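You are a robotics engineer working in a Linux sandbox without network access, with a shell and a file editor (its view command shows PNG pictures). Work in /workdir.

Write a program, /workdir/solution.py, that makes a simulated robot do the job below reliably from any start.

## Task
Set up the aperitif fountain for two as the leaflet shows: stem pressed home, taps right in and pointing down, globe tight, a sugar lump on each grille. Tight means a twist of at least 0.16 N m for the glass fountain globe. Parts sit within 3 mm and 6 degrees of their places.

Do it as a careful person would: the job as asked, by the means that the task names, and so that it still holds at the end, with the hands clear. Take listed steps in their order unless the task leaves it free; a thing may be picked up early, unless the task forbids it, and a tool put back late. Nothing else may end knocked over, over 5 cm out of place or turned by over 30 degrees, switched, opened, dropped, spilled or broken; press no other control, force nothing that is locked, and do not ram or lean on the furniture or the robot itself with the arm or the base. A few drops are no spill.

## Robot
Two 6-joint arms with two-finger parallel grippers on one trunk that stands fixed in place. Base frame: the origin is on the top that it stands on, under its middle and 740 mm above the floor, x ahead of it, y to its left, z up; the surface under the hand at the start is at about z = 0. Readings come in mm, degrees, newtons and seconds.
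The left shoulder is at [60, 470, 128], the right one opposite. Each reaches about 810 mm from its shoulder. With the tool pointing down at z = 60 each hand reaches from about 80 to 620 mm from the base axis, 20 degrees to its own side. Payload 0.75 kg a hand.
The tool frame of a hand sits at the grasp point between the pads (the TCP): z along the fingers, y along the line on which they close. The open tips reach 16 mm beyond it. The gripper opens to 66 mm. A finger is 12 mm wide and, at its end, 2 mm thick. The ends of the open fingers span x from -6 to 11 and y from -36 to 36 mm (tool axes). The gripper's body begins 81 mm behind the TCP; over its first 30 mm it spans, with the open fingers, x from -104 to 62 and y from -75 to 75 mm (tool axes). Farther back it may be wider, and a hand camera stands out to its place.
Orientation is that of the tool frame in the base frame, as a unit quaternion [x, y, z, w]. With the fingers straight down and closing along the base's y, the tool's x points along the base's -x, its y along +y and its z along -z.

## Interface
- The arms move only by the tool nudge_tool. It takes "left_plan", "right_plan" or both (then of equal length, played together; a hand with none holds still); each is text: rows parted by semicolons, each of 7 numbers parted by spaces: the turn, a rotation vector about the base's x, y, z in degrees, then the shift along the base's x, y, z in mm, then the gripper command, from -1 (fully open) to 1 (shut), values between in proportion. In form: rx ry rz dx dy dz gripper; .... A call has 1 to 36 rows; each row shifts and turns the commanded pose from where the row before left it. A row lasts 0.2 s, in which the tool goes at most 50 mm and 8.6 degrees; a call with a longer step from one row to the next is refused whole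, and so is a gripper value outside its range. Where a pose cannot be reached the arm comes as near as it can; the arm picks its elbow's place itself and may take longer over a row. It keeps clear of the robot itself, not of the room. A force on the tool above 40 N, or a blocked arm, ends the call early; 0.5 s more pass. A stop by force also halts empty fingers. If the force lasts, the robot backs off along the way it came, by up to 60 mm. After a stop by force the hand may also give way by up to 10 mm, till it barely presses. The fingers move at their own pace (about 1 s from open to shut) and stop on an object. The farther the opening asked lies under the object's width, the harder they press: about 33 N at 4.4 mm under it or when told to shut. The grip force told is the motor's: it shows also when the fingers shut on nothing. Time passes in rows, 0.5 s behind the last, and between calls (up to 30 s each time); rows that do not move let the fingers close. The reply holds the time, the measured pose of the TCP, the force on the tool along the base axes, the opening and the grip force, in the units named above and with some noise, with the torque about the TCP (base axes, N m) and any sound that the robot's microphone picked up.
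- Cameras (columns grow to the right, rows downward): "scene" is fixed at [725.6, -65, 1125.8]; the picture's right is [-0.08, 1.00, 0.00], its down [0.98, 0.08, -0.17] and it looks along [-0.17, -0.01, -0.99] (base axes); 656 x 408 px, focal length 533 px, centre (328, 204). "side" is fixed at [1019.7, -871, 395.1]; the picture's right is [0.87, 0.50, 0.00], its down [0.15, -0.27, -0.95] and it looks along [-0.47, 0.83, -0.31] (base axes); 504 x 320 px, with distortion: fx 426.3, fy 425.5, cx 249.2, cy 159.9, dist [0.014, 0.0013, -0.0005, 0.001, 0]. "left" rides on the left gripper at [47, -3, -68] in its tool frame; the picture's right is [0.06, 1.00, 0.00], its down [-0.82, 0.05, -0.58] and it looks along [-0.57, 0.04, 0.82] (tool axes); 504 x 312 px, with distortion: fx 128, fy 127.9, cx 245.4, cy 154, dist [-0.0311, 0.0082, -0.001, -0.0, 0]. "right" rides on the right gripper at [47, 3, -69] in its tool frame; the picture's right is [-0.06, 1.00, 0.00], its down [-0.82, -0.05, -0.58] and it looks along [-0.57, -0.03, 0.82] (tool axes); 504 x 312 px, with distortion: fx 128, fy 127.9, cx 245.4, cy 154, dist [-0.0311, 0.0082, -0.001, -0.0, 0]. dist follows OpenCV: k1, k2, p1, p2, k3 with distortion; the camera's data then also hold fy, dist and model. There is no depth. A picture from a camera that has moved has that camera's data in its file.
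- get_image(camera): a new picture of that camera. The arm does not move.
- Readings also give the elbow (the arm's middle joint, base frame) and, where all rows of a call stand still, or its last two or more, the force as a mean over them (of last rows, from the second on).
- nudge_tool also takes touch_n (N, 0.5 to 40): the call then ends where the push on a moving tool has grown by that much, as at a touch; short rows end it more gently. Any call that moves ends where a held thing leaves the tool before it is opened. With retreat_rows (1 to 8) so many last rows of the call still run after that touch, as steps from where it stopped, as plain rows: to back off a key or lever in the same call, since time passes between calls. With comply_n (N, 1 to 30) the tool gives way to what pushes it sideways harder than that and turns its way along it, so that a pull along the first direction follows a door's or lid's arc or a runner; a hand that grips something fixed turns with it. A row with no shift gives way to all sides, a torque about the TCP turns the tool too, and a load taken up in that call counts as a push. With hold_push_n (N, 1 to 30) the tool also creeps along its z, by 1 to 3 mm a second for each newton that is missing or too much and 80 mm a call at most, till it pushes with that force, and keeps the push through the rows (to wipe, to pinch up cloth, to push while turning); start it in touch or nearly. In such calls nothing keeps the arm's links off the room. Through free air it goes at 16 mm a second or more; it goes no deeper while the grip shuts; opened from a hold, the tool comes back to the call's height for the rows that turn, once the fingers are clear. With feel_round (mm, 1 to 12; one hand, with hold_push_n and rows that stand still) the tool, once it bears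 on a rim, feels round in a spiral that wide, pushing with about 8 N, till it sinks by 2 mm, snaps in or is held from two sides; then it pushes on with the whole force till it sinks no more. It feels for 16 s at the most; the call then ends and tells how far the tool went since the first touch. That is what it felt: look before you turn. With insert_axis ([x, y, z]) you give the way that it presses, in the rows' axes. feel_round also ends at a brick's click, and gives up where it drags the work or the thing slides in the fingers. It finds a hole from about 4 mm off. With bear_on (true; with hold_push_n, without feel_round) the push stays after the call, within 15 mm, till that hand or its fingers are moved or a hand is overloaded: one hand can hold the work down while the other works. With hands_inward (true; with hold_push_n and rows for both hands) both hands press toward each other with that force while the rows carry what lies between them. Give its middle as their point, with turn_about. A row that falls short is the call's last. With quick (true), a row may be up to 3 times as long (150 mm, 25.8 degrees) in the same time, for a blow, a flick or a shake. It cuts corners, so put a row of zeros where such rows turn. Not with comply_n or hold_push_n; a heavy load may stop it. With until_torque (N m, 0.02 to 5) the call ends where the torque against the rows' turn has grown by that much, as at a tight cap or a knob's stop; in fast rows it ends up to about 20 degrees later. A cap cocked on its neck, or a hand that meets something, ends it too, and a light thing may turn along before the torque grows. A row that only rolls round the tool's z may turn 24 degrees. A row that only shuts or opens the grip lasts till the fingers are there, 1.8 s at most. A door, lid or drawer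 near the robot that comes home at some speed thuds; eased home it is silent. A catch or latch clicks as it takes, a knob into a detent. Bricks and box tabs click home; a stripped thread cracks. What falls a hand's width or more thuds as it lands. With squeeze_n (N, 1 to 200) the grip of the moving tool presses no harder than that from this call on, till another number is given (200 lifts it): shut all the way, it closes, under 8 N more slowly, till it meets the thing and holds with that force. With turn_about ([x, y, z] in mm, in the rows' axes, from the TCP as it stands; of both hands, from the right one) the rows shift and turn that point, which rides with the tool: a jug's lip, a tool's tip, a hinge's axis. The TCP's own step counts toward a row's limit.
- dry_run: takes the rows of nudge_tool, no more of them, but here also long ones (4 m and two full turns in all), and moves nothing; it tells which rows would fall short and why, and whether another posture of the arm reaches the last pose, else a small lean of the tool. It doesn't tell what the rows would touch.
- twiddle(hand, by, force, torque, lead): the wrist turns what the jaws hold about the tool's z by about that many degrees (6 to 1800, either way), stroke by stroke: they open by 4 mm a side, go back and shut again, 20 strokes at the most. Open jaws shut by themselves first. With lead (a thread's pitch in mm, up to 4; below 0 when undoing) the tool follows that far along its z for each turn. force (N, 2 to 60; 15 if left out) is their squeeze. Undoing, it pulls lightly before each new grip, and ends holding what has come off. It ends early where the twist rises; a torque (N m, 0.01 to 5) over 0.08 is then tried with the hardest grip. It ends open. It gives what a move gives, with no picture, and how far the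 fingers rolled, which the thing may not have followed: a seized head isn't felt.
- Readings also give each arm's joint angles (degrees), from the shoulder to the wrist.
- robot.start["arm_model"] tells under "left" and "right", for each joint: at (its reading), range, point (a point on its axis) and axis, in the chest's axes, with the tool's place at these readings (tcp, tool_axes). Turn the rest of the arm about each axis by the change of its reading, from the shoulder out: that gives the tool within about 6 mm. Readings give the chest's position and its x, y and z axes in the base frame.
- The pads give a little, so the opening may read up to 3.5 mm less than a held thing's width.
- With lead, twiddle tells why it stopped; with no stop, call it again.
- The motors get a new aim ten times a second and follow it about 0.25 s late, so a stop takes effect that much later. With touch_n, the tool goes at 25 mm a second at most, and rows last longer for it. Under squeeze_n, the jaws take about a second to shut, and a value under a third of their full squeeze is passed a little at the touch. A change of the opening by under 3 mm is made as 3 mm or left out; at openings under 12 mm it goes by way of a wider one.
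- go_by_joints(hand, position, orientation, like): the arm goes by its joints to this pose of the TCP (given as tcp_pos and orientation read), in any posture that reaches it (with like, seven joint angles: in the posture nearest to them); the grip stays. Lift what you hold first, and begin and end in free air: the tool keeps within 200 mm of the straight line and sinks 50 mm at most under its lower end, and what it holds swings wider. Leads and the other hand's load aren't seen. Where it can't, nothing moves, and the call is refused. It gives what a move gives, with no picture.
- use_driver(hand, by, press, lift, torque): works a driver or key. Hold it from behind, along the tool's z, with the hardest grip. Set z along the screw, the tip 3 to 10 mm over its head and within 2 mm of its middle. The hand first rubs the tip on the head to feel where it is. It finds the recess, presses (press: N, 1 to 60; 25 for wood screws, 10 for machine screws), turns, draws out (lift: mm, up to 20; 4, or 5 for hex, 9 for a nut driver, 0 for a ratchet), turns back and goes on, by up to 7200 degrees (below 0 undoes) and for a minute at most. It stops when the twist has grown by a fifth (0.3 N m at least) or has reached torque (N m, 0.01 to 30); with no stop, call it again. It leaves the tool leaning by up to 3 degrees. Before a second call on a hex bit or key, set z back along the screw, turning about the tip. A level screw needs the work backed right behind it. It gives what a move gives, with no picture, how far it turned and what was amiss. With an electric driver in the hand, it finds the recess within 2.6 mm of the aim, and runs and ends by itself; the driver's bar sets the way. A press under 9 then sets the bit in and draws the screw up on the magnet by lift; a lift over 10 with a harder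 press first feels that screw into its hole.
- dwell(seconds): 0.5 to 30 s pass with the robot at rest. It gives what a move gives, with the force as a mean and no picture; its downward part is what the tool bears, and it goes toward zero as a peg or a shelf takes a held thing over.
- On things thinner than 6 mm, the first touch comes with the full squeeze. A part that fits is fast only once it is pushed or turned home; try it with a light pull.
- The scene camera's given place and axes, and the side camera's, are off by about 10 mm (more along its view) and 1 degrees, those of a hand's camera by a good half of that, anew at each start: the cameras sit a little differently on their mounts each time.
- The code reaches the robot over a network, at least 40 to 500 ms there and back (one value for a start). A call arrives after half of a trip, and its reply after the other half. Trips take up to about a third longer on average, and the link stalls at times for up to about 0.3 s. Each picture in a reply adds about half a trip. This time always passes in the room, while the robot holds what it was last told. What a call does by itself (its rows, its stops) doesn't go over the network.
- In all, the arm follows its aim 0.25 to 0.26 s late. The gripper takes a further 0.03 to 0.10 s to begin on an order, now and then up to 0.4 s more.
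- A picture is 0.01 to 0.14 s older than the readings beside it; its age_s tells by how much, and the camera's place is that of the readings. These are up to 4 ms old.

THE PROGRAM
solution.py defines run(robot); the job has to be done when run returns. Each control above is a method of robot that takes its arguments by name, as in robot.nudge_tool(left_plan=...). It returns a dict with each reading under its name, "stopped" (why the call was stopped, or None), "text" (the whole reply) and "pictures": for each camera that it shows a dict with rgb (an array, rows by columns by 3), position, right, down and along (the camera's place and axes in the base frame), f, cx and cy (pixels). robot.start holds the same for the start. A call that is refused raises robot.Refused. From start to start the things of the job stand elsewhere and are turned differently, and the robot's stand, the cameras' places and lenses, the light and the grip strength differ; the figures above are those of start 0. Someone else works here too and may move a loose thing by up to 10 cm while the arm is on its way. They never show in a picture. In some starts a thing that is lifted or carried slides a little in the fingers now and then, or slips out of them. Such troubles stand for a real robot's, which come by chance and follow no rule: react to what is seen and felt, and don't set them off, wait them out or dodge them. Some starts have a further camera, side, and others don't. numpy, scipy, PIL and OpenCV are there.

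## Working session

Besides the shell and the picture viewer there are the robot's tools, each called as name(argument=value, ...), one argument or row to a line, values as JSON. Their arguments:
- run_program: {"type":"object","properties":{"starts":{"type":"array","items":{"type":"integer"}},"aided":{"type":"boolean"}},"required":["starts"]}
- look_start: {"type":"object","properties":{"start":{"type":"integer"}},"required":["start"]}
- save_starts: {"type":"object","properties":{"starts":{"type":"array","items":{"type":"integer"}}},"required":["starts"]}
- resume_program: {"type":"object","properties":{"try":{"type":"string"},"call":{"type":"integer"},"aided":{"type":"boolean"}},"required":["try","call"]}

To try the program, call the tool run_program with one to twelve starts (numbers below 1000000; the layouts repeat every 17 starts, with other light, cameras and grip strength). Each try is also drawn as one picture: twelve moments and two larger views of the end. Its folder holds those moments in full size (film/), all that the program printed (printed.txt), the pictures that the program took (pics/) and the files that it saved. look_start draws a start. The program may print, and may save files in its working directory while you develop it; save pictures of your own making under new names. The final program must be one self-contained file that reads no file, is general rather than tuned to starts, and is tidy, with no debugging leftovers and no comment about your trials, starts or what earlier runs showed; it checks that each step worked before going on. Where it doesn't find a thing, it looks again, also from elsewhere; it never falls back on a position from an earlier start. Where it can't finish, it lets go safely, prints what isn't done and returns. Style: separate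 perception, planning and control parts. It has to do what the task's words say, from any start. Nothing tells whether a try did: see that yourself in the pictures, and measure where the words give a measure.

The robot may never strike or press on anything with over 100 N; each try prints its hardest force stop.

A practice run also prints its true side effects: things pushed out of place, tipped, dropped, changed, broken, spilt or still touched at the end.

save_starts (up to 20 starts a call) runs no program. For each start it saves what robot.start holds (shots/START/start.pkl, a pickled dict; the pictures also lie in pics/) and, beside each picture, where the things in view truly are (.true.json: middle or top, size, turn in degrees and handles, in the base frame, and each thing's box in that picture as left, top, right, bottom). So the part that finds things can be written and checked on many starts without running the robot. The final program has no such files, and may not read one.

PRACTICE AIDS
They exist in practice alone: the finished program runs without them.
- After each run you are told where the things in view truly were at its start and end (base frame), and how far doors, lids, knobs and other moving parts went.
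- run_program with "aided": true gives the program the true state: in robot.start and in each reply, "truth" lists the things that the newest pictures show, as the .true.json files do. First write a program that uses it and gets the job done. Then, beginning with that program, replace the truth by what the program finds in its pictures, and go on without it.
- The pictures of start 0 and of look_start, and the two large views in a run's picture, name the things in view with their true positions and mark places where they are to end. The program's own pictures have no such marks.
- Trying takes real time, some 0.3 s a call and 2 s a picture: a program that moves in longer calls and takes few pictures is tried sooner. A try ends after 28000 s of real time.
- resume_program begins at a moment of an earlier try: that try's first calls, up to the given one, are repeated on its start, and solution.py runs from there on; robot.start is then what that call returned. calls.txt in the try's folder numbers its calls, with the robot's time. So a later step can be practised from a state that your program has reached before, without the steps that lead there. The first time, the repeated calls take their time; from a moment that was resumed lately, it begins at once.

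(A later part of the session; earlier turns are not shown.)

View /workdir/runs/044_start144/film.png

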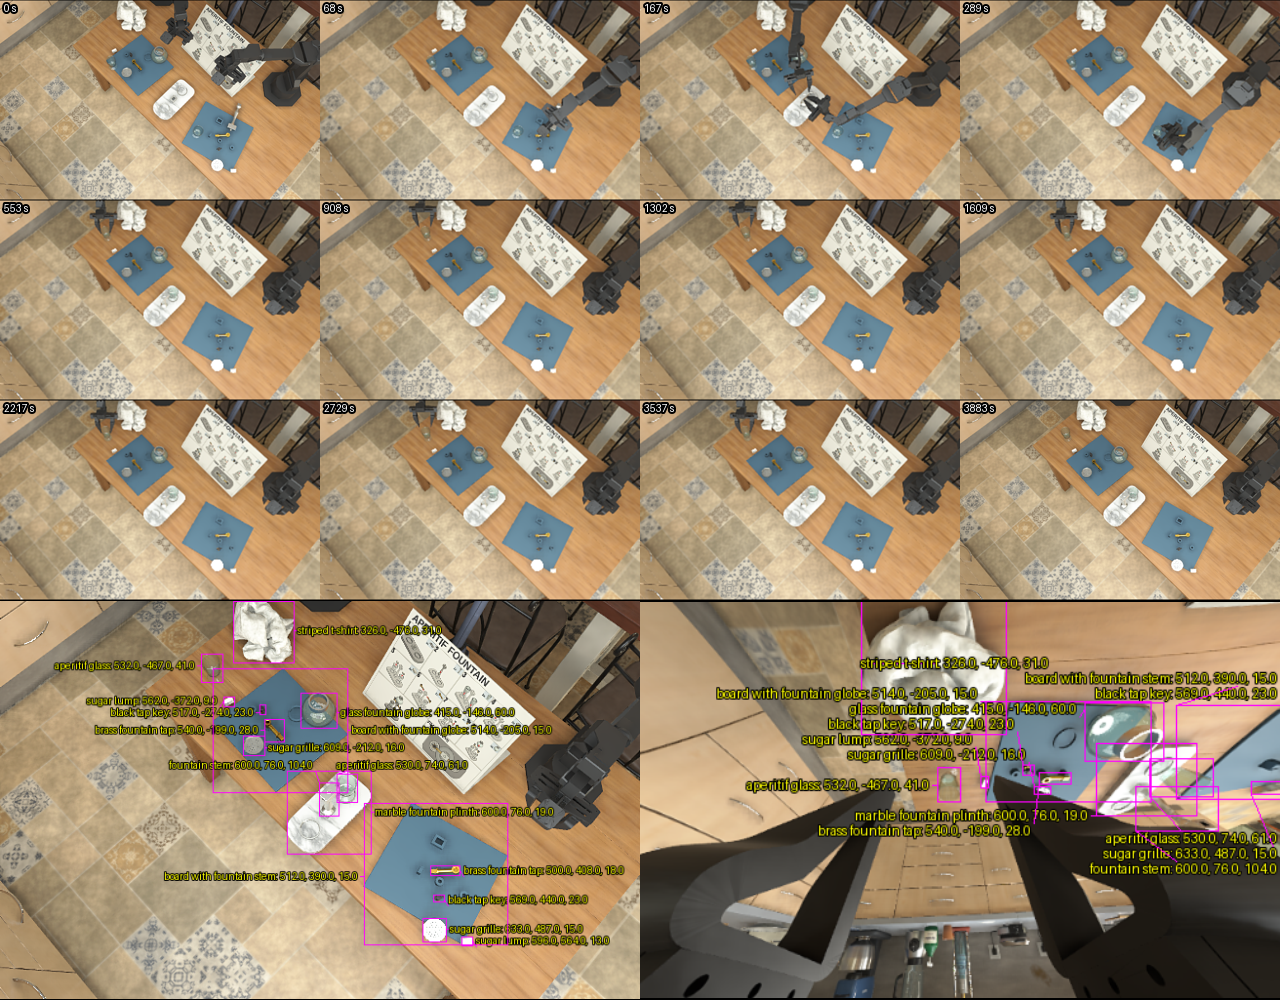

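```bash
cd /workdir && ls src && cat src/10_*.py
```

```text
01_geometry.py
02_arm.py
03_shape.py
04_parts.py
04_parts2.py
05_picture.py
06_belief.py
07_search.py
07_search2.py
08_room.py
09_space.py
10_grasp.py
11_hand.py
12_job.py
kin0.py


PAD_X = 2.0         # the middle of the pads along the tool's x
HOVER = 19.0        # how far before the mouth of its seat a carried part first stops
BACK_OFF = 38.0     # how far behind a grip the open hand begins and ends


def opening_for(width, taking=True):
    return min(width + (12 if taking else 8), Tool.OPEN)


@dataclasses.dataclass
class Grips:
    """Ways to take a thing, one in each row of the arrays, in the thing's axes."""
    poses: np.ndarray   # of the TCP
    widths: np.ndarray
    middles: np.ndarray
    rolls: np.ndarray   # the axis of the round piece that is held, else zero
    costs: np.ndarray

    def __getitem__(self, rows):
        return Grips(*(column[rows] for column in vars(self).values()))


@functools.cache
def grips(kind):
    """All grips in which the gripper touches a thing only with its pads."""
    turns = (turn(Z, [0, 180])[:, None] @ turn(Y, np.arange(0, 360, 10))).reshape(-1, 4, 4)
    found = []
    for pinch, depth in itertools.product(kind.pinches, (3, 8, 13) if kind is KEY else (3, 7, 11)):
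        poses = frame(pinch.middle, pinch.axis, Z if abs(pinch.axis[2]) < 0.7 else X) @ turn(X, 90) @ turns @ shift([-PAD_X, 0, -depth])
        for gap, back, needed in ((pinch.width + 3.5, 0, 0), *((opening_for(pinch.width), back, 1.5) for back in (0, 10, 22))):
            balls = gripper_balls(gap)
            room = kind.shape.clearance(apply(poses @ shift(-back * Z), balls[:, :3])) - balls[:, 3]
            poses = poses[np.all(room > needed + (balls[:, 4] > 2) * 3, 1)]
        found.extend((pose, pinch.width, pinch.middle, pinch.roll, pinch.cost + (depth - 3) ** 2 / 130) for pose in poses)
    return Grips(*(np.array(column) for column in zip(*found)))


def swing(tools, joints, earlier):
    """A cost, for each newton of load, where the wrist has to unwind on its way to some tool poses and so swings the load about."""
    return 2.5 * (np.abs((joints - earlier)[..., [3, 5]].sum(-1)) > 200) * norm(tools[..., :2, 2])


def stop_costs(space, tools, width, way, taking, least_slack, limit):
    """The cost of taking or leaving a thing at each of some tool poses; way is the thing's shift from or to there."""
    opening, costs = opening_for(width, taking), np.full(tools.shape[:-2], np.inf)
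    balls = gripper_balls(opening)
    chosen = (tools[..., 2, :3] @ balls[:, :3].T + tools[..., 2, 3:] - balls[:, 3] - balls[:, 4]).min(-1) > least_slack
    joints = space.postures(np.stack([tools[chosen], tools[chosen] @ shift(-BACK_OFF * Z), shift(way) @ tools[chosen]]))
    strain, slack = np.max(space.strain(joints) * [[1], [0.7], [0.7]], 0), np.full(chosen.sum(), 7.0)
    there, behind, under_way = joints
    for postures, gap in ((there, opening), ((2 * there + behind) / 3, opening), (behind, opening), (under_way, width)):
        hopeful = (strain < np.broadcast_to(limit, costs.shape)[chosen]) & (slack > least_slack)
        slack = np.where(hopeful, slack, -np.inf)
        slack[hopeful] = np.minimum(slack[hopeful], space.slack(postures[hopeful], gap, most=7))
    costs[chosen] = np.where(slack > least_slack, strain + np.square((7 - slack) / 6) + 0.6 * np.maximum(-slack, 0), np.inf)
    costs[chosen] += space.weight * swing(tools[chosen], there, space.joints)
    for failed, half_turn in itertools.product(space.failed_grips if taking else (), HALF_TURN):
        far, turned = distance(tools[chosen], failed @ half_turn)
        costs[chosen] += 2.5 * ((far < 15) & (turned < 25))
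    return costs


def grip_costs(space, kind, choices, poses, way, taking, limit):
    """The costs of a stop for each grip, each pose of the thing, and each of its alike axes; a limit goes for each grip."""
    tools = poses[:, None] @ kind.alike @ choices.poses[:, None, None]
    costs, limit = np.full(tools.shape[:-2], np.inf), np.broadcast_to(limit, len(tools))
    for width in np.unique(choices.widths):
        rows = (choices.widths == width) & (limit > 0)
        costs[rows] = stop_costs(space, tools[rows], width, way, taking, -3.5 if taking else 0, limit[rows, None, None])
    return costs


def blindness(kind, in_tool):
    """A cost for holding a thing so that the hand's camera does not look toward its tip."""
    return np.clip((angle_between(apply(in_tool, FITS[kind].tip) - EYE, GAZE) - 36) / 10, 0, 1.5)


@dataclasses.dataclass
class Transfer:
    """How one hand takes a thing to a goal. The thing's axes are first changed to alike ones."""
    cost: float
    side: str = None
    alike: np.ndarray = None
    grip: np.ndarray = None     # the TCP in the thing's axes
    middle: np.ndarray = None   # the point between the pads, in the tool's axes
    roll: np.ndarray = None     # the axis about which the thing can roll between the pads, in its own axes
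    width: float = None
    opening: float = None       # of the fingers before they shut
    goal: np.ndarray = None
    lift: np.ndarray = None     # the thing's first shift
    detour: bool = False        # whether the goal is only a stop on the way to a seat


def plan_transfer(space, kind, pose, goal, way, lift, limit, loose):
    """The best way for one arm to take a thing, loose or in a seat, from its pose to a goal, which it nears from way."""
    choices = grips(kind)
    costs = choices.costs + blindness(kind, inverse(choices.poses))
    taking = grip_costs(space, kind, choices, pose[None], lift, loose, limit - costs)[:, 0]
    spent = costs + taking.min(1)
    leaving = grip_costs(space, kind, choices, goal[None], way, False, np.where(spent < limit, min(limit, 99) - spent, 0))[:, 0]
    rows = np.flatnonzero(spent + leaving.min(1) < limit)
    first, last = pose @ kind.alike[:, None] @ choices.poses[rows, None, None], goal @ kind.alike @ choices.poses[rows, None, None]
    swings = FITS[kind].weight * swing(last, space.postures(last), space.postures(first))
    costs = costs[rows, None, None] + taking[rows, :, None] + leaving[rows, None] + swings
    if not costs.min(initial=limit) < limit:
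        return Transfer(limit)
    row, taken, left = np.unravel_index(costs.argmin(), costs.shape)
    grip, turned = choices[rows[row]], kind.alike[left]
    return Transfer(costs.min(), space.side, kind.alike[taken] @ inverse(turned), turned @ grip.poses,
                    apply(inverse(grip.poses), grip.middles), apply(turned, grip.rolls), grip.widths,
                    opening_for(grip.widths, loose), goal, lift)


def plan_either(room, part, goal, way, lift=45 * Z, limit=np.inf, loose=True):
    """The best transfer of a part to a goal, by either hand."""
    best = Transfer(limit)
    for side in SIDES:
        plan = plan_transfer(Space(room, side, [part], alone=True), part.kind, part.pose(), goal, way, lift, best.cost, loose)
        best = plan if plan.side else best
    return best


def approach(seat):
    return seat.way() * (FITS[seat.kind].depth + HOVER)


def plan_leaving(room, side, part, goals, way):
    """The best of some goals for a part as it lies in a hand: the cost, the goal, and the part's alike axes for it."""
    kind, space = part.kind, Space(room, side, alone=True)
    costs = stop_costs(space, goals[:, None] @ kind.alike @ inverse(part.local), space.tool.gap + 1, way, False, -1, 99)
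    if len(goals) > 1:
        costs += angle_between((goals[:, None] @ kind.alike)[..., 2, :3], part.pose()[2, :3]) / 40
    goal, alike = np.unravel_index(costs.argmin(), costs.shape)
    return costs.min(), goals[goal], inverse(kind.alike[alike])


def free_spots(room, part):
    """Spots on the table or a board with room for a part, spread over what the arms reach."""
    grid = GRID[::3, ::3]
    grid = grid + Z * room.ground(grid)[..., None]
    free = (grid[..., 0] > 200) & (grid[..., 0] < room.front - 60)
    free &= cv2.morphologyEx(grid[..., 2], cv2.MORPH_GRADIENT, disc(1)) == 0
    for shape, pose in room.clutter + [(body.shape, body.pose()) for body in room.bodies if body is not part and body.known]:
        for height in (7, 35):
            free[free] = shape.clearance(apply(inverse(pose), grid[free] + height * Z)) > 6
    roomy = 3 * CELL * cv2.distanceTransform(free.astype(np.uint8), cv2.DIST_L2, 5) - part.shape.radius
    merit = np.minimum(roomy, 40) + 3 * np.minimum(roomy, 8)
    spots = []
    for x, y, side in [(*wish, side) for wish in ((450, 330), (370, 130), (340, 30), (520, 200), (340, 250)) for side in (1, -1)]:
        spots.append(grid.reshape(-1, 3)[(merit - norm(grid - [x, side * y, 0]) / 5).argmax()])
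        merit[norm(grid - spots[-1]) < 45] = -np.inf
    return np.array(spots)


def plan_laying_down(room, side, part):
    """A pose on a free spot for a held part, firmly lying if that can be, and the part's alike axes for it.

    Where the fingers reach below the part, the pose is a little over the spot.
    """
    spots = free_spots(room, part)
    for rise, ups in itertools.product((0, 6, 14), (part.kind.rests, part.kind.ups, [part.pose()[2, :3]])):
        goals = (shift(spots + rise * Z)[:, None] @ lying_poses(part.kind, 20, ups)).reshape(-1, 4, 4)
        cost, goal, alike = plan_leaving(room, side, part, goals, 25 * Z)
        if cost < 12:
            return goal, alike
    return None, None


def plan_detour(room, part, seat, limit):
    """A transfer that lays a part down elsewhere or otherwise, so that a hand can then take it to a seat.

    Where one such stop will not do, any stop that changes how the part lies serves as a beginning.
    """
    kind, choices, spaces = part.kind, grips(part.kind), [Space(room, side, [part], alone=True) for side in SIDES]

    def ends(pose, way, taking):
        costs = np.array([choices.costs + grip_costs(space, kind, choices, pose[None], way, taking, 20).min((1, 2)) for space in spaces])
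        return np.where(costs < max(8, costs.min() + 2), costs, np.inf)

    def leg(known_ends, rests, way, taking):
        best = np.full(len(rests), np.inf)
        for space, costs in zip(spaces, known_ends):
            rows = np.random.default_rng(0).permutation(np.flatnonzero(np.isfinite(costs)))[:500]
            more = grip_costs(space, kind, choices[rows], rests, way, taking, 8).min(2, initial=np.inf)
            best = np.minimum(best, (costs[rows, None] + more).min(0, initial=np.inf))
        return best

    first, last = ends(part.pose(), 45 * Z, True), ends(seat.pose(), approach(seat), False)
    spots, best = sorted(free_spots(room, part), key=lambda spot: norm(spot - part.middle())), (limit, None)
    for count, (ups, spot) in enumerate(itertools.product((kind.rests, [part.pose()[2, :3]]), spots)):
        rests = shift(spot) @ lying_poses(kind, 36, ups)
        costs = leg(first, rests, 25 * Z, False)
        hopeful = costs < best[0]
        costs[hopeful] += np.minimum(leg(last, rests[hopeful], 45 * Z, True), 30 + 10 * (ups is not kind.rests))
        best = min(best, (costs.min(), rests[costs.argmin()]), key=lambda stop: stop[0])
        if best[1] is not None and best[0] < 3 + count / 2:
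            break
    if best[1] is None:
        return Transfer(limit)
    return dataclasses.replace(plan_either(room, part, best[1], 25 * Z), cost=best[0], detour=True)


def plan_pairing(room, parts, seats):
    """Pairs parts with seats so that all can get there, if need be by a detour; gives the easiest pair and its transfer."""
    plans = {(part, seat): plan_either(room, part, seat.pose(), approach(seat)) for part in parts for seat in seats}
    hard = {pair for pair, plan in plans.items() if plan.cost > 6}

    def cost(pair):
        return 6 if pair in hard else min(plans[pair].cost + 2 * plans[pair].detour, 60)

    while True:
        pairs = min((list(zip(order, seats)) for order in itertools.permutations(parts, len(seats))), key=lambda pairs: sum(map(cost, pairs)))
        unsettled = [pair for pair in pairs if pair in hard]
        if not unsettled:
            return *min(pairs, key=cost), plans[min(pairs, key=cost)]
        hard.remove(unsettled[0])
        detour = plan_detour(room, *unsettled[0], plans[unsettled[0]].cost - 2)
        plans[unsettled[0]] = detour if detour.side else plans[unsettled[0]]


def awkwardness(room, poses):
    """How hard it is for the arms to work at the two ends of the plinth, for each of some poses of it."""
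    bearings = np.arange(-110, 111, 20)
    slants = turn(Z, bearings)[:, None] @ turn(Y, [200, 212, 226]) @ HALF_TURN[:, None, None]
    tools = (HALF_TURN @ shift([RING_X, 0, 135]))[:, None, None, None] @ slants
    past_the_stem = np.square(np.maximum(np.abs(bearings) - 90, 0) / 20)[:, None]
    ends = []
    for side in SIDES:
        space = Space(room, side, [body for body in room.bodies if body.kind is not LEAFLET], alone=True)
        joints = space.postures(poses[:, None, None, None, None] @ tools)
        strain = space.strain(joints) + past_the_stem
        chosen = strain <= np.minimum(np.partition(strain.min(2), 2, axis=2)[:, :, None, 2:3], 6)
        strain[chosen] += np.square(np.maximum(7 - space.slack(joints[chosen], 30, most=7), 0) / 4)
        ends.append(np.minimum(np.where(chosen, strain, np.inf).min((2, 3)), 6).mean(2))
    left, right = ends
    return np.minimum((left + right[:, ::-1]).min(1), np.minimum(left, right).sum(1) + 3.5)


def plan_plinth(room, plinth):
    """A transfer that slides the plinth, as little as will do, to where the arms work well on it; None if it may stay."""
    steps = np.array(list(itertools.product(range(-120, 21, 20), range(-80, 81, 20), [0], [0], [0], range(-90, 91, 15))), float)
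    outline = np.column_stack([rounded(250, 120, (45, 29)), np.full(28, 4)])
    rim = np.vstack([along(a, b, 8) for a, b in zip(outline, np.roll(outline, 1, 0))])
    obstacles = Space(room, "left", [plinth], alone=True).obstacles

    def clearance(step):
        points = apply(nudged(plinth.pose(), step), np.vstack([rim, rim + 14 * Z]))
        return min(shape.clearance(apply(inverse(pose), points)).min() for shape, pose in obstacles)

    wanted = min(clearance(np.zeros(6)) - 1, 10)
    steps = np.array([step for step in steps if all(clearance(share * step) > wanted for share in np.linspace(1, 0, 7)[:-1])])
    goals = nudged(plinth.pose(), steps)
    costs = awkwardness(room, goals) + 0.6 * steps.any(1) + norm(steps) / 120
    least, best = costs[~steps.any(1)][0], None
    for i in np.argsort(costs)[:200]:
        if costs[i] < least:
            plan = plan_either(room, plinth, goals[i], 0 * Z, 0 * Z, min(2 * (least - costs[i]), 7))
            least, best = (costs[i] + plan.cost / 2, plan) if plan.side else (least, best)
    return best


def plan_stroke(space, pose, choices, way, most, costs=0):
    """The longest turn up to most, clockwise about the z of a pose, that one of some grips on the globe allows; it comes from way.

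    Gives that grip as it is at the beginning, and the angle.
    """
    step, count = 6, 60
    turned = turn(Z, -step * np.arange(count)) @ choices[:, None]
    joints = space.postures(pose @ turned)
    good = space.strain(joints) < 1.3
    good[good] = space.slack(joints[good], Tool.OPEN) > 5
    onward = good & np.roll(good, -1, 1) & (np.abs(np.roll(joints, -1, 1) - joints).max(2) < 3 * step)
    runs = np.cumprod([np.roll(onward, -i, 1) for i in range(most // step)], 0)
    strains = np.minimum(space.strain(joints), 9)
    merit = sum(run * (1 - 0.4 * np.roll(strains, -i, 1)) for i, run in enumerate(runs))
    merit -= 8 * np.reshape(costs, (-1, 1)) + stop_costs(space, pose @ turned, grips(GLOBE).widths[0], way, True, 0, 9)
    row, first = np.unravel_index(merit.argmax(), merit.shape)
    return turned[row, first], step * runs[:, row, first].sum() * np.isfinite(merit.max())
```

```bash
cd /workdir && cat src/12_job.py
```

```text
class Scout:
    """Brings the cameras to where they show what has to be known."""

    PARTS = (GRILLE, GRILLE, STEM, GLOBE, TAP, TAP, GLASS, GLASS, LUMP, LUMP, KEY, KEY)     # the plainest first
    GUESSED = [3, 3, 4, 8, 8, 8]

    def __init__(self, robot):
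        self.robot = robot
        self.room = Room(robot.start)
        self.hands = {}
        self.hands.update((side, Hand(robot, self.room, side, self.hands)) for side in SIDES)
        self.plinth, self.parts, self.seats = None, [], []

    def photograph(self, camera):
        return Picture(camera, self.robot.get_image(camera=camera)["pictures"][camera])

    def look(self, camera, bodies=None):
        picture = self.photograph(camera)
        self.room.see(picture, bodies)
        return picture

    def park(self, *sides):
        """Parks some arms. If one gets stuck, the other makes room for it, unless it holds something."""
        for hand, other in ((self.hands[side], self.hands[OTHER[side]]) for side in sides):
            try:
                hand.park()
            except Trouble:
                if not other.opening:
                    raise
                other.park()
                hand.park()

    def view(self, side, point, reach, earlier=(), **options):
        """Brings a hand's camera to see a point; gives its line of sight."""
        posture, line = plan_view(self.room, side, point, reach, earlier, **options)
        if posture is None:
            raise Trouble(f"the {side} camera finds no place to look from")
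        self.hands[side].travel(posture)
        return line

    def outlooks(self):
        """Pictures of the whole table: from the fixed camera, then from above one area after the other."""
        self.park(*SIDES)
        yield self.look("scene")
        for x, y in itertools.product((560, 370), (330, -330, 110, -110)):
            side = SIDES[int(y < 0)]
            self.park(OTHER[side])
            self.view(side, np.array([x, y, 0.0]), 230)
            yield self.look(side)

    def loose(self, kind=None):
        """The parts that are not in a seat."""
        seated = [seat.part for seat in self.seats]
        return [part for part in self.parts if part not in seated and kind in (None, part.kind)]

    def survey(self):
        """Moves the arms out of the view, and finds all that lies on the table."""
        room = self.room
        for hand in self.hands.values():
            hand.command_directly(Hand.PARKED)
        for side in SIDES:
            if not any(room.calibrate_mount(self.photograph(side)) for _ in range(3)):
                raise Trouble(f"the {side} camera does not show its fingers")
        picture = self.photograph("scene")
        finder = Finder(room, picture)
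        room.front = finder.table_front()
        for kind, pose in finder.flat_things(BOARDS, 2):
            room.add(kind, pose, ROUGHLY_FLAT)
        self.plinth = room.add(PLINTH, np.eye(4), ROUGHLY_FLAT)
        self.find_plinth(itertools.chain([picture], self.outlooks()))
        for side in SIDES:
            self.look(side)
        finder = Finder(room, picture)
        leaflet = finder.leaflet()
        if leaflet is not None:
            room.add(LEAFLET, leaflet, np.zeros(6))
        room.clutter = finder.clutter()
        self.parts = [room.add(kind, np.eye(4), np.zeros(6)) for kind in self.PARTS]
        self.guess_parts(picture)

    def find_plinth(self, pictures):
        """Finds the plinth in one of some pictures: anywhere while it is bare, else near where it was."""
        plinth, former, laden = self.plinth, self.plinth.pose(), any(seat.part for seat in self.seats)
        for picture in pictures:
            plinth.known = False
            finder = Finder(self.room, picture)
            for pose in [finder.moved(plinth)] if laden else [pose for _, pose in finder.flat_things([PLINTH], 1)]:
                plinth.reset(None, pose, [6, 6, *ROUGHLY_FLAT[2:]] if laden else ROUGHLY_FLAT)
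                plinth.known = True
                self.room.see(picture)
                if picture.matches[plinth] > 0.45 and picture.inside(picture.project(apply(plinth.pose(), plinth.shape.hull))).mean() > 0.8:
                    return
                plinth.reset(None, former, ROUGHLY_FLAT)
            plinth.known = laden
        raise Trouble("the plinth is nowhere to be seen")

    def guess_parts(self, picture, first=None, shunned=()):
        """Assigns the parts that have not been seen from close by to what a picture shows."""
        unsure = sorted((part for part in self.loose() if not part.inspected), key=lambda part: part is not first)
        for part in unsure:
            part.known = False
        finder = Finder(self.room, picture)
        for part in unsure:
            pose = finder.part(part.kind, shunned if part is first else ())
            if pose is not None:
                self.room.lay(part, pose, self.GUESSED)

    def fit(self, part, views, tumbled=False):
        """Fits a part that lies about where it is believed to be; tells whether it is there."""
        part.known = False
        views = [(picture, [b for b in blockers if b[0] is not part.shape]) for picture, blockers in views]
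        spot, size = self.room.under(part.middle()), part.shape.radius
        step = spot[2] - self.room.ground(spot + circle(size, 12)).min()
        pose, match, _ = fit_lying(part.kind, spot, views, 12 if size > 25 else 21, tumbled, max(step, 0))
        part.inspected = match > part.kind.least_match and tinge(part.kind, pose, views) > 0.4 and self.room.has_room(part.kind, pose)
        part.known = True
        if part.inspected:
            self.room.lay(part, pose, [1.5] * 3 + [3] * 3)
            self.room.see(views[-1][0], [part])
            part.inspected = part.match is None or part.match > 0.7 * part.kind.least_match
        return part.inspected

    def inspect(self, part):
        """Looks at a part from close by and from two sides; gives the pictures."""
        room, side, size = self.room, SIDES[int(part.middle()[1] < 0)], part.shape.radius
        landmark, lines, taken = room.landmark(part.middle()), [Z] * part.shape.glassy, []
        self.park(OTHER[side])
        part.known = False
        room.suspect.append((Balls(room.under(part.middle())[None], np.array([min(2 * size, 110)])), np.eye(4)))
        for _ in range(2):
            lines.append(self.view(side, part.middle(), 80 + 1.1 * size, lines, but=part))
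            picture = self.look(side)
            taken.append((picture, inverse(landmark.pose()) @ picture.pose, room.blockers(side)))
        for picture, pose, _ in taken:
            picture.pose = landmark.pose() @ pose
        views = [(picture, blockers) for picture, _, blockers in taken]
        if self.fit(part, views, tumbled=True):
            for other in self.loose():
                if other.known and not other.inspected and norm(other.middle() - part.middle()) < 40 + size + other.shape.radius:
                    self.fit(other, views)
                    other.inspected = False
        return taken[0][0]

    def locate(self, part):
        """Makes sure of where a loose part is, and seeks it all over the table if it is not where it was."""
        outlooks, shunned = self.outlooks(), []
        for _ in range(16):
            if part.known:
                close_up, spot = self.inspect(part), part.middle()
                if part.inspected:
                    return self.room.suspect.clear()
                shunned.append(spot)
                part.known = False
                pose = Finder(self.room, close_up).part(part.kind, shunned[:-1], spot) if len(shunned) % 2 else None
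            else:
                picture = next(outlooks, None)
                if picture is None:
                    break
                if picture.camera == "scene":
                    self.guess_parts(picture, part, shunned)
                pose = None if part.known else Finder(self.room, picture).part(part.kind, shunned)
            if pose is not None:
                self.room.lay(part, pose, self.GUESSED)
        raise Trouble(f"a {part.kind.name} is nowhere to be seen")


class Worker(Scout):
    """Takes, carries and fits single things."""

    PECKS = [np.zeros(3), np.zeros(3), *circle(1.2, 5)[[0, 2, 4, 1, 3]], *circle(2.4, 8)[[0, 3, 6, 1, 4, 7, 2, 5]]]

    def grasp(self, part, transfer):
        """Shuts a hand on a part."""
        hand = self.hands[transfer.side]

        def behind(back):
            return part.pose() @ transfer.alike @ transfer.grip @ shift(-back * Z)

        def make_sure():
            part.loosen([0.7] * 3 + [0.5] * 3, shift(part.middle()))
            self.look(hand.side)
            fountain = [self.plinth] + [seat.part for seat in self.seats if seat.part]
            return part.seen() or part in fountain[1:] and any(body.seen() for body in fountain)

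        self.park(OTHER[hand.side])
        hand.opening = transfer.opening
        hand.travel(behind(BACK_OFF))
        if not make_sure():
            raise Trouble(f"the {part.kind.name} is not where it was")
        hand.glide(behind(18))
        if make_sure():
            hand.settle(behind(18), 1.3, transfer.middle, np.diag([1, 1, 0.3]) @ inverse(behind(0))[:3, :3])
            hand.glide(behind(0), 6)
            miss = hand.settle(behind(0), 1.5, transfer.middle, tries=3)
            if 3 < miss < 6:    # a finger may rest on the ground
                hand.set_jaws(transfer.width + 5)
                miss = hand.settle(behind(0), 1.5, transfer.middle, tries=2)
            if miss < 4:
                hand.set_jaws(0, FITS[part.kind].squeeze)
                if abs(hand.tool.gap + 1 - transfer.width) < 3.5:
                    return hand
            self.room.failed_grips.append(behind(0))
        hand.set_jaws(transfer.opening)
        hand.back_off()
        raise Trouble(f"the fingers did not get hold of the {part.kind.name} as planned")

    def take(self, part, transfer):
        """Shuts a hand on a part, which the pads line up and which then goes with them."""
        hand = self.grasp(part, transfer)
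        pinch, planned = hand.tool.pose() @ shift(transfer.middle), transfer.grip @ shift(transfer.middle)
        hand.pinch, hand.roll, hand.match = transfer.middle, transfer.roll, part.kind.least_match + 0.2
        self.hold(hand, part, slid(pinch @ inverse(planned), part.pose() @ transfer.alike, pinch, hand.roll))
        return hand

    def hold(self, hand, part, pose):
        """Notes that a part has newly come to lie in a hand."""
        part.reset(hand.tool, pose, [0.3, 0.4, 0.3, 1.4, 1, 1.4], hand.pads())
        self.allow_slip(hand, part, 1.2)

    def allow_slip(self, hand, part, share):
        """Allows for a part's sliding, turning and rolling between the pads."""
        part.loosen(share * np.array([1, 0.1, 1, 0.5, 2, 0.5]), hand.pads())
        if hand.roll.any():
            part.loosen([0, 0, 0, 0, 0, 2 * share ** 2], frame(place(hand.pads()), part.pose()[:3, :3] @ hand.roll, hand.pads()[:3, 1]))

    def lift(self, part, transfer):
        hand = self.take(part, transfer)
        hand.weight = FITS[part.kind].weight
        hand.glide(shift(transfer.lift) @ hand.tool.pose(), 14, free=False)
        self.check_hold(hand, part, most_turn=180)
        return hand

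    def check_hold(self, hand, part, across=False, most_turn=14):
        """Sees how a part lies in the fingers, where it may have slid; gives the pictures.

        How far it is from the hand's own camera is best told by the other hand's, which looks across.
        """
        if hand.tool.gap < 3:
            raise Trouble(f"the {part.kind.name} slipped out of the fingers")
        self.allow_slip(hand, part, 1)
        before, pictures = part.local, [self.look(hand.side)]
        if across:
            line = part.middle() - place(pictures[0].pose)
            part.loosen([0, 0, 50 / part.shape.radius, 0, 0, 0], frame(place(hand.pads()), line, hand.pads()[:3, 1]))
            pictures.append(self.look(OTHER[hand.side]))
        if not all(picture.shows(part) for picture in pictures) or pictures[0].matches[part] < hand.match - 0.12:
            self.refit_held(hand, part, pictures)
        hand.match = pictures[0].matches[part] if pictures[0].shows(part) else hand.match
        if distance(part.local, before)[1] > most_turn:
            raise Trouble(f"the {part.kind.name} has turned in the fingers")
        return pictures

    def refit_held(self, hand, part, pictures):
        """Seeks a part all over the pads, unless it is hidden, and takes the new fit if it is clearly the better one."""
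        for picture in pictures:
            picture.pose = self.room.cameras[picture.camera].pose()
        if max(self.room.exposure(picture, part) for picture in pictures) < 0.55:
            return
        views = [(picture, self.room.blockers(picture.camera, part)) for picture in pictures]
        pose, match, merit = fit_held(part, hand.pads(), hand.roll, views)
        pose = slid(part.pose(), pose, hand.pads(), hand.roll)
        turned = distance(pose, part.pose())[1]
        margin = 0.06 + (turned / 60 if FITS[part.kind].loose else min(turned / 150, 8 / part.shape.radius))
        if match > part.kind.least_match and merit > polish(part.kind, part.pose(), views, STILL)[2] + margin:
            self.hold(hand, part, pose)
            for picture in pictures:
                self.room.see(picture, [part])

    def let_go(self, hand, part, host):
        hand.weight = 0
        hand.relax()
        part.reset(host, part.pose(), [1] * 3 + [2] * 3, shift(part.middle()))
        hand.set_jaws(opening_for(hand.tool.gap + 1, False))
        self.make_way(hand)
        hand.back_off()

    def make_way(self, hand, turns=np.eye(4)[None]):
        """Parks the other arm if a hand would draw near to it, as it goes through some turns and backs off."""
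        space = Space(self.room, hand.side, self.room.bodies)
        poses = (turns @ hand.tool.pose())[:, None] @ shift(-np.outer([0, BACK_OFF / 2, BACK_OFF], Z))
        now, *later = space.slack(space.postures(poses), Tool.OPEN).flat
        if min(later) <= min(now, 8):
            self.park(OTHER[hand.side])

    def put_down(self, hand, part, goal=None):
        """Lays a held part down: in a pose, or else on any free spot."""
        if goal is None:
            goal, alike = plan_laying_down(self.room, hand.side, part)
            if goal is None:
                raise Trouble(f"there is no room for the {part.kind.name}")
            self.hold(hand, part, part.pose() @ alike)
        hand.travel(shift(25 * Z) @ goal @ inverse(part.local), 30)
        self.check_hold(hand, part)
        hand.glide(shift(7 * Z) @ goal @ inverse(part.local), 6)
        hand.press(shift(-6 * Z) @ goal @ inverse(part.local), Z, hand.pinch, 1.5)
        self.let_go(hand, part, self.room.landmark(part.middle()))
        part.inspected = False

    def bring(self, hand, part, seat, most_cost):
< truncated lines 302-414 >
...    hand.weight = 0
        hand.relax()
        hand.set_jaws(opening_for(hand.tool.gap))
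        self.plinth.reset(None, flattened(self.plinth.pose()), [4, 4, 0.3, 0.1, 0.1, 5])
        self.look(hand.side)
        hand.back_off()
        self.look(hand.side)

    def stroke(self, hand, seat, start, sweep, limits):
        """Turns a hand clockwise about a seat, till the twist passes the limit of a piece of the way or the grip slips.

        Gives the twists that were read, and the postures that lead back.
        """
        arc = hand.postures(seat.turns(sweep, 3) @ start)
        twists, gap = [], hand.tool.gap
        for first in range(1, len(arc) - 2, 3):
            hand.follow(arc[first:first + 3], 18, free=False)
            twists.append(hand.reply[hand.side + "_ft_torque"][2])
            if hand.tool.gap < gap - 2.5 or len(twists) > 1 and np.all(twists[-2:] > limits[len(twists) - 2:len(twists)]):
                break
        hand.relax()
        return np.array(twists), arc[3 * len(twists)::-1]

    def start_thread(self, hand, seat):
        """Gives the globe its first turn, as far as the hand that brought it can go."""
        space, turns = Space(self.room, hand.side, alone=True), seat.turns(45, 9)
        turns = turns[:np.cumprod(space.slack(space.postures(turns @ hand.tool.pose()), Tool.OPEN) > 4).sum()]
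        if len(turns) > 1:
            self.make_way(hand, turns)
            hand.push = -2 * Z
            self.stroke(hand, seat, hand.tool.pose(), 9 * (len(turns) - 1), np.full(len(turns), np.inf))

    def screw(self, globe, seat):
        """Turns the globe down its stud, stroke by stroke, till it resists with more than the twist asked for.

        The first stroke is made with open fingers, to learn what the joints' friction adds to the twist.
        The grip is light, so that the fountain does not rock, and the other hand's camera watches the plinth.
        """
        at, choices = seat.pose() @ shift(3 * Z), grips(GLOBE)
        plans = {side: plan_stroke(Space(self.room, side, [globe], alone=True), at, choices.poses, 0 * Z, 120, choices.costs) for side in SIDES}
        side = max(SIDES, key=lambda side: plans[side][1])
        hand, (grip, sweep) = self.hands[side], plans[side]
        if sweep < 27:
            raise Trouble("no hand can turn the globe")
        self.park(OTHER[side])
        hand.opening = Tool.OPEN
        hand.travel(at @ grip @ shift(-BACK_OFF * Z))
        self.room.suspect.append(Space(self.room, side).swept(seat.turns(sweep, 12) @ at @ grip))
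        with contextlib.suppress(Trouble):
            self.view(OTHER[side], apply(at, 10 * Z), 150, [Z], keep_off=22, but=globe)
        self.room.suspect.clear()
        self.look(OTHER[side])
        free, shown, turned, stiff = [], [], 0, 0
        while True:
            globe.loosen([0.2, 0.2, 1, 0.2, 0.2, 0])
            self.look(side)
            seat.unscrewed = np.clip(seat.height(globe), 0.1, FITS[GLOBE].thread)
            start = seat.pose() @ shift(Z * seat.height(globe)) @ grip
            hand.glide(start, 25)
            if hand.settle(start, 1.5) > 6:
                raise Trouble("the fingers do not get round the globe")
            if free:
                hand.set_jaws(0, 13 + max(0, turned - 1250) / 40)
                if abs(hand.tool.gap + 1 - choices.widths[0]) > 3.5:
                    raise Trouble("the fingers did not get hold of the globe")
            limits = np.quantile(free, 0.3, 0) + TIGHT if free else np.full(sweep // 9, np.inf)
            twists, way_back = self.stroke(hand, seat, start, sweep, limits)
            hand.set_jaws(Tool.OPEN)
            turned += 9 * len(twists) * bool(free)
            excess = (twists - limits[:len(twists)])[-2:]
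            stiff = stiff + 1 if np.sum(excess > 0) == 2 else 0
            tight = stiff > (0 if seat.unscrewed < 2 or turned > 1000 else 2)
            if self.plinth_moved(OTHER[side], shown, 5 if excess.max() > -TIGHT / 2 else 1.5) or tight or turned > 2200:
                break
            free += [twists] * (len(twists) == len(limits))
            hand.follow(way_back, 30)
        self.make_way(hand)
        hand.back_off()
        if not tight:
            raise Trouble("the globe did not get tight")

    def plinth_moved(self, camera, shown, doubt):
        """Whether the plinth has left its place, which is in some doubt; shown lists how well a camera has shown it there."""
        before = self.plinth.pose()
        self.plinth.loosen([doubt, doubt, 0, 0, 0, doubt])
        shown.append(self.look(camera).matches[self.plinth])
        return shown[-1] < 0.65 * shown[0] or distance(self.plinth.pose(), before)[0] > 5


class Job(Worker):
    """Does the steps of the leaflet in their order, checks each, and mends what goes wrong."""

    MOST_STEPS, MOST_MENDINGS, MOST_DRAGS = 64, 4, 4

    def __init__(self, robot):
        super().__init__(robot)
        self.plinth_placed = self.reviewed = False
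        self.drags = 0

    def prepare(self):
        self.survey()
        for kind, host, places in STEPS:
            self.seats += [Seat(kind, body, local, FITS[kind].thread) for body in self.room.of_kind(host) for local in places]

    def place_plinth(self):
        self.drags += 1
        transfer = plan_plinth(self.room, self.plinth) if self.drags <= self.MOST_DRAGS else None
        if transfer:
            self.drag(transfer)
            if (self.plinth.match or 0) < 0.55:
                self.recover()
        self.plinth_placed = not transfer

    def choose(self, seats):
        """The part that is to go next toward one of the open seats of a step, that seat, and the transfer."""
        parts = self.loose(seats[0].kind)
        for part in parts:
            if not part.inspected:
                self.locate(part)
        return plan_pairing(self.room, parts, seats)

    def fill(self, part, seat, transfer):
        """Takes a part to a seat, or lays it down where that is easier next time."""
        part.inspected = False
        if not transfer.side:
            raise Trouble(f"no hand can take the {part.kind.name} to its place")
        if transfer.detour:
            return self.put_down(self.lift(part, transfer), part, transfer.goal)
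        hand = self.lift(part, transfer)
        seat.part, seat.snapped, seat.unscrewed = None, False, FITS[part.kind].thread
        if not self.bring(hand, part, seat, transfer.cost + 5):
            return self.put_down(hand, part)
        self.insert(hand, part, seat)
        if FITS[part.kind].thread:
            self.start_thread(hand, seat)
        self.leave(hand, part, seat)

    def leave(self, hand, part, seat):
        """Lets go of a part in its seat, and checks how it sits."""
        seat.part, part.inspected = part, True
        self.let_go(hand, part, seat.host)
        self.confirm(seat)

    def confirm(self, seat):
        """Checks from several sides how a part sits; the seat is done if it sits as it should."""
        part, fit, lines = seat.part, FITS[seat.kind], []
        lengthwise, tilt, spin = (0.3, 0.3, 1.2) if seat.snapped else (2.5 if fit.deep else 0.4, 1, 2.5)
        sigma = np.where([*fit.way, *fit.way], [lengthwise] * 3 + [spin] * 3, [fit.play] * 3 + [tilt] * 3)
        part.reset(seat.host, seat.pose() @ shift(fit.way * seat.unscrewed), sigma, seat.pose())
        sightings = 0
        for count, side in enumerate(SIDES * 2):
            if count > 1:
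                lines.append(self.view(side, part.middle(), 100 + part.shape.radius, [Z, *lines], keep_off=22, but=part))
            sightings += self.look(side).shows(part)
            if sightings > 1 and seat.holds(part):
                break
        if not sightings:
            seat.part, part.known, part.inspected = None, False, False
        elif seat.kind is KEY:
            self.gauge_spin(part, seat)
        seat.done = bool(sightings) and seat.holds(part) and not seat.unscrewed

    def gauge_spin(self, key, seat):
        """Sees from two or three slants how a key is turned, for it spins freely in its tap."""
        def spin(pose):
            return (heading((inverse(seat.pose()) @ pose)[:2, 0]) + 90) % 180 - 90

        spins = []
        for side, slant in itertools.product(SIDES if key.middle()[1] > 0 else SIDES[::-1], (33, 46, 0)):
            self.park(OTHER[side])
            self.view(side, key.middle(), 90, keep_off=18, but=key, wishes=apply(turn(seat.pose()[:3, 0], [slant, -slant]), -Z))
            views = [(self.look(side), self.room.blockers(side, key))]
            pose, match, _ = max((polish(KEY, key.pose() @ turn(Z, angle), views, SPUN) for angle in range(-90, 90, 6)), key=lambda fit: fit[2])
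            if match > KEY.least_match + 0.08:
                spins.append(spin(pose))
            if len(spins) > 2 or len(spins) == 2 and np.ptp(spins) < 1.5:
                break
        if spins:
            key.reset(seat.host, key.pose() @ turn(Z, np.median(spins) - spin(key.pose())), [0.6] * 3 + [0.8] * 3)

    def review(self):
        """Looks over the fountain from both sides, and checks again the keys and each part that does not show in its place."""
        seats, pictures, lines = [seat for seat in self.seats if seat.done], [], [Z]
        for seat in seats:
            play, spin = FITS[seat.kind].play, 3 * (seat.kind is LUMP)
            seat.part.loosen([1.2, 0, 0, 0, 0, 0] if seat.kind is TAP else [play, play, play / 3, play, play, spin], seat.pose())
        for side in SIDES:
            self.park(OTHER[side])
            lines.append(self.view(side, apply(self.plinth.pose(), 130 * Z), 170, lines, keep_off=30))
            pictures.append(self.look(side))
            if not any(pictures[-1].shows(body) for body in (self.plinth, seats[0].part)):
                raise Trouble("the fountain is not where it was")
        for seat in reversed(seats):
            if seat.kind is KEY or not (any(picture.shows(seat.part) for picture in pictures) and seat.holds(seat.part)):
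                if not any(other.part and other.rests_on(seat) for other in self.seats):
                    self.confirm(seat)
        self.reviewed = True

    def mend(self, seat):
        """Goes on with a part that is in its seat but not home."""
        part, fit = seat.part, FITS[seat.kind]
        seat.mendings += 1
        if seat.mendings > 1:
            self.confirm(seat)
            if seat.done or not seat.part:
                return
        if seat.mendings > self.MOST_MENDINGS:
            raise Trouble(f"the {part.kind.name} does not sit right")
        within = fit.deep and seat.height(part) < fit.inside and norm(seat.aside(part)) < 3
        if within and fit.thread:
            self.screw(part, seat)
            seat.unscrewed, seat.done = 0, True
            return
        way = seat.way() * (3 if within else fit.depth + 9)
        transfer = plan_either(self.room, part, seat.pose(), way, way, loose=False)
        if not transfer.side:
            raise Trouble(f"no hand can get at the {part.kind.name}")
        if not within:
            return self.fill(part, seat, transfer)
        hand = self.take(part, transfer)
        self.press_home(hand, part, seat)
        self.leave(hand, part, seat)

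    def empty(self, hand):
        """Lays down what a hand holds, or notes where it may have fallen."""
        hand.relax()
        part = self.room.held_by(hand.side)
        if part is self.plinth:
            self.release_plinth(hand)
        elif part and hand.tool.gap < 3:
            self.room.lay(part, shift(self.room.under(part.middle())) @ lying_poses(part.kind, 360)[0], self.GUESSED)
            hand.weight, self.reviewed = 0, False
            hand.set_jaws(opening_for(20))
        elif part:
            with contextlib.suppress(Trouble):
                self.park(OTHER[hand.side])
            seat = min((seat for seat in self.seats if seat.kind is part.kind), key=lambda seat: norm(seat.offset(part)))
            if seat.height(part) < FITS[part.kind].inside and norm(seat.aside(part)) < 3:
                return self.leave(hand, part, seat)
            if norm(seat.offset(part)) < norm(approach(seat)):
                hand.glide(shift(approach(seat) - seat.way() * seat.height(part)) @ hand.tool.pose(), 6, free=False)
            self.put_down(hand, part)
        elif hand.opening == 0:
            hand.set_jaws(Tool.OPEN)
            hand.back_off()

    def recover(self):
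        """Empties the hands, takes them out of the way, and sees whether the plinth and the boards are where they were."""
        for hand in self.hands.values():
            self.empty(hand)
        self.park(*SIDES)
        for body in self.room.of_kind(*FLAT):
            body.loosen([3, 3, 0, 0, 0, 1.5])
        if self.look("scene").matches[self.plinth] < 0.5:
            self.find_plinth(self.outlooks())

    def advance(self):
        """Does the next thing that is to be done; tells whether there was any."""
        undone = [seat for seat in self.seats if not seat.done]
        seats = [seat for seat in undone if seat.kind is undone[0].kind]
        begun = [seat for seat in seats if seat.part]
        if not self.plinth_placed:
            self.place_plinth()
        elif not self.reviewed and not begun and all(seat.kind is GLOBE for seat in seats):
            self.review()
        elif seats:
            self.reviewed = self.reviewed and seats[0].kind is GLOBE and not begun
            self.mend(begun[0]) if begun else self.fill(*self.choose(seats))
        else:
            return False
        return True

    def withdraw(self):
        """Leaves with empty hands: what cannot be laid on a free spot is lowered where it is."""
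        for hand in self.hands.values():
            with contextlib.suppress(Trouble):
                self.empty(hand)
            part = self.room.held_by(hand.side)
            with contextlib.suppress(Trouble):
                if part:
                    hand.press(shift(-Z * apply(part.pose(), part.shape.hull)[:, 2].min()) @ hand.tool.pose(), Z, hand.pinch, 1.5, lead=8)
                    self.let_go(hand, part, None)
        for side in SIDES:
            with contextlib.suppress(Trouble):
                self.park(side)

    def run(self):
        troubled = False
        for _ in range(self.MOST_STEPS):
            try:
                if not self.seats:
                    self.prepare()
                elif troubled:
                    self.recover()
                elif not self.advance():
                    break
                troubled = False
            except (Trouble, ValueError) as trouble:
                print(f"Trouble: {trouble}.")
                troubled = True
        self.withdraw()
        undone = [seat.kind.name for seat in self.seats if not seat.done] if self.seats else ["everything"]
        print("Not done: " + ", ".join(undone) + "." if undone else "The fountain is set up.")


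def run(robot):
    Job(robot).run()
```

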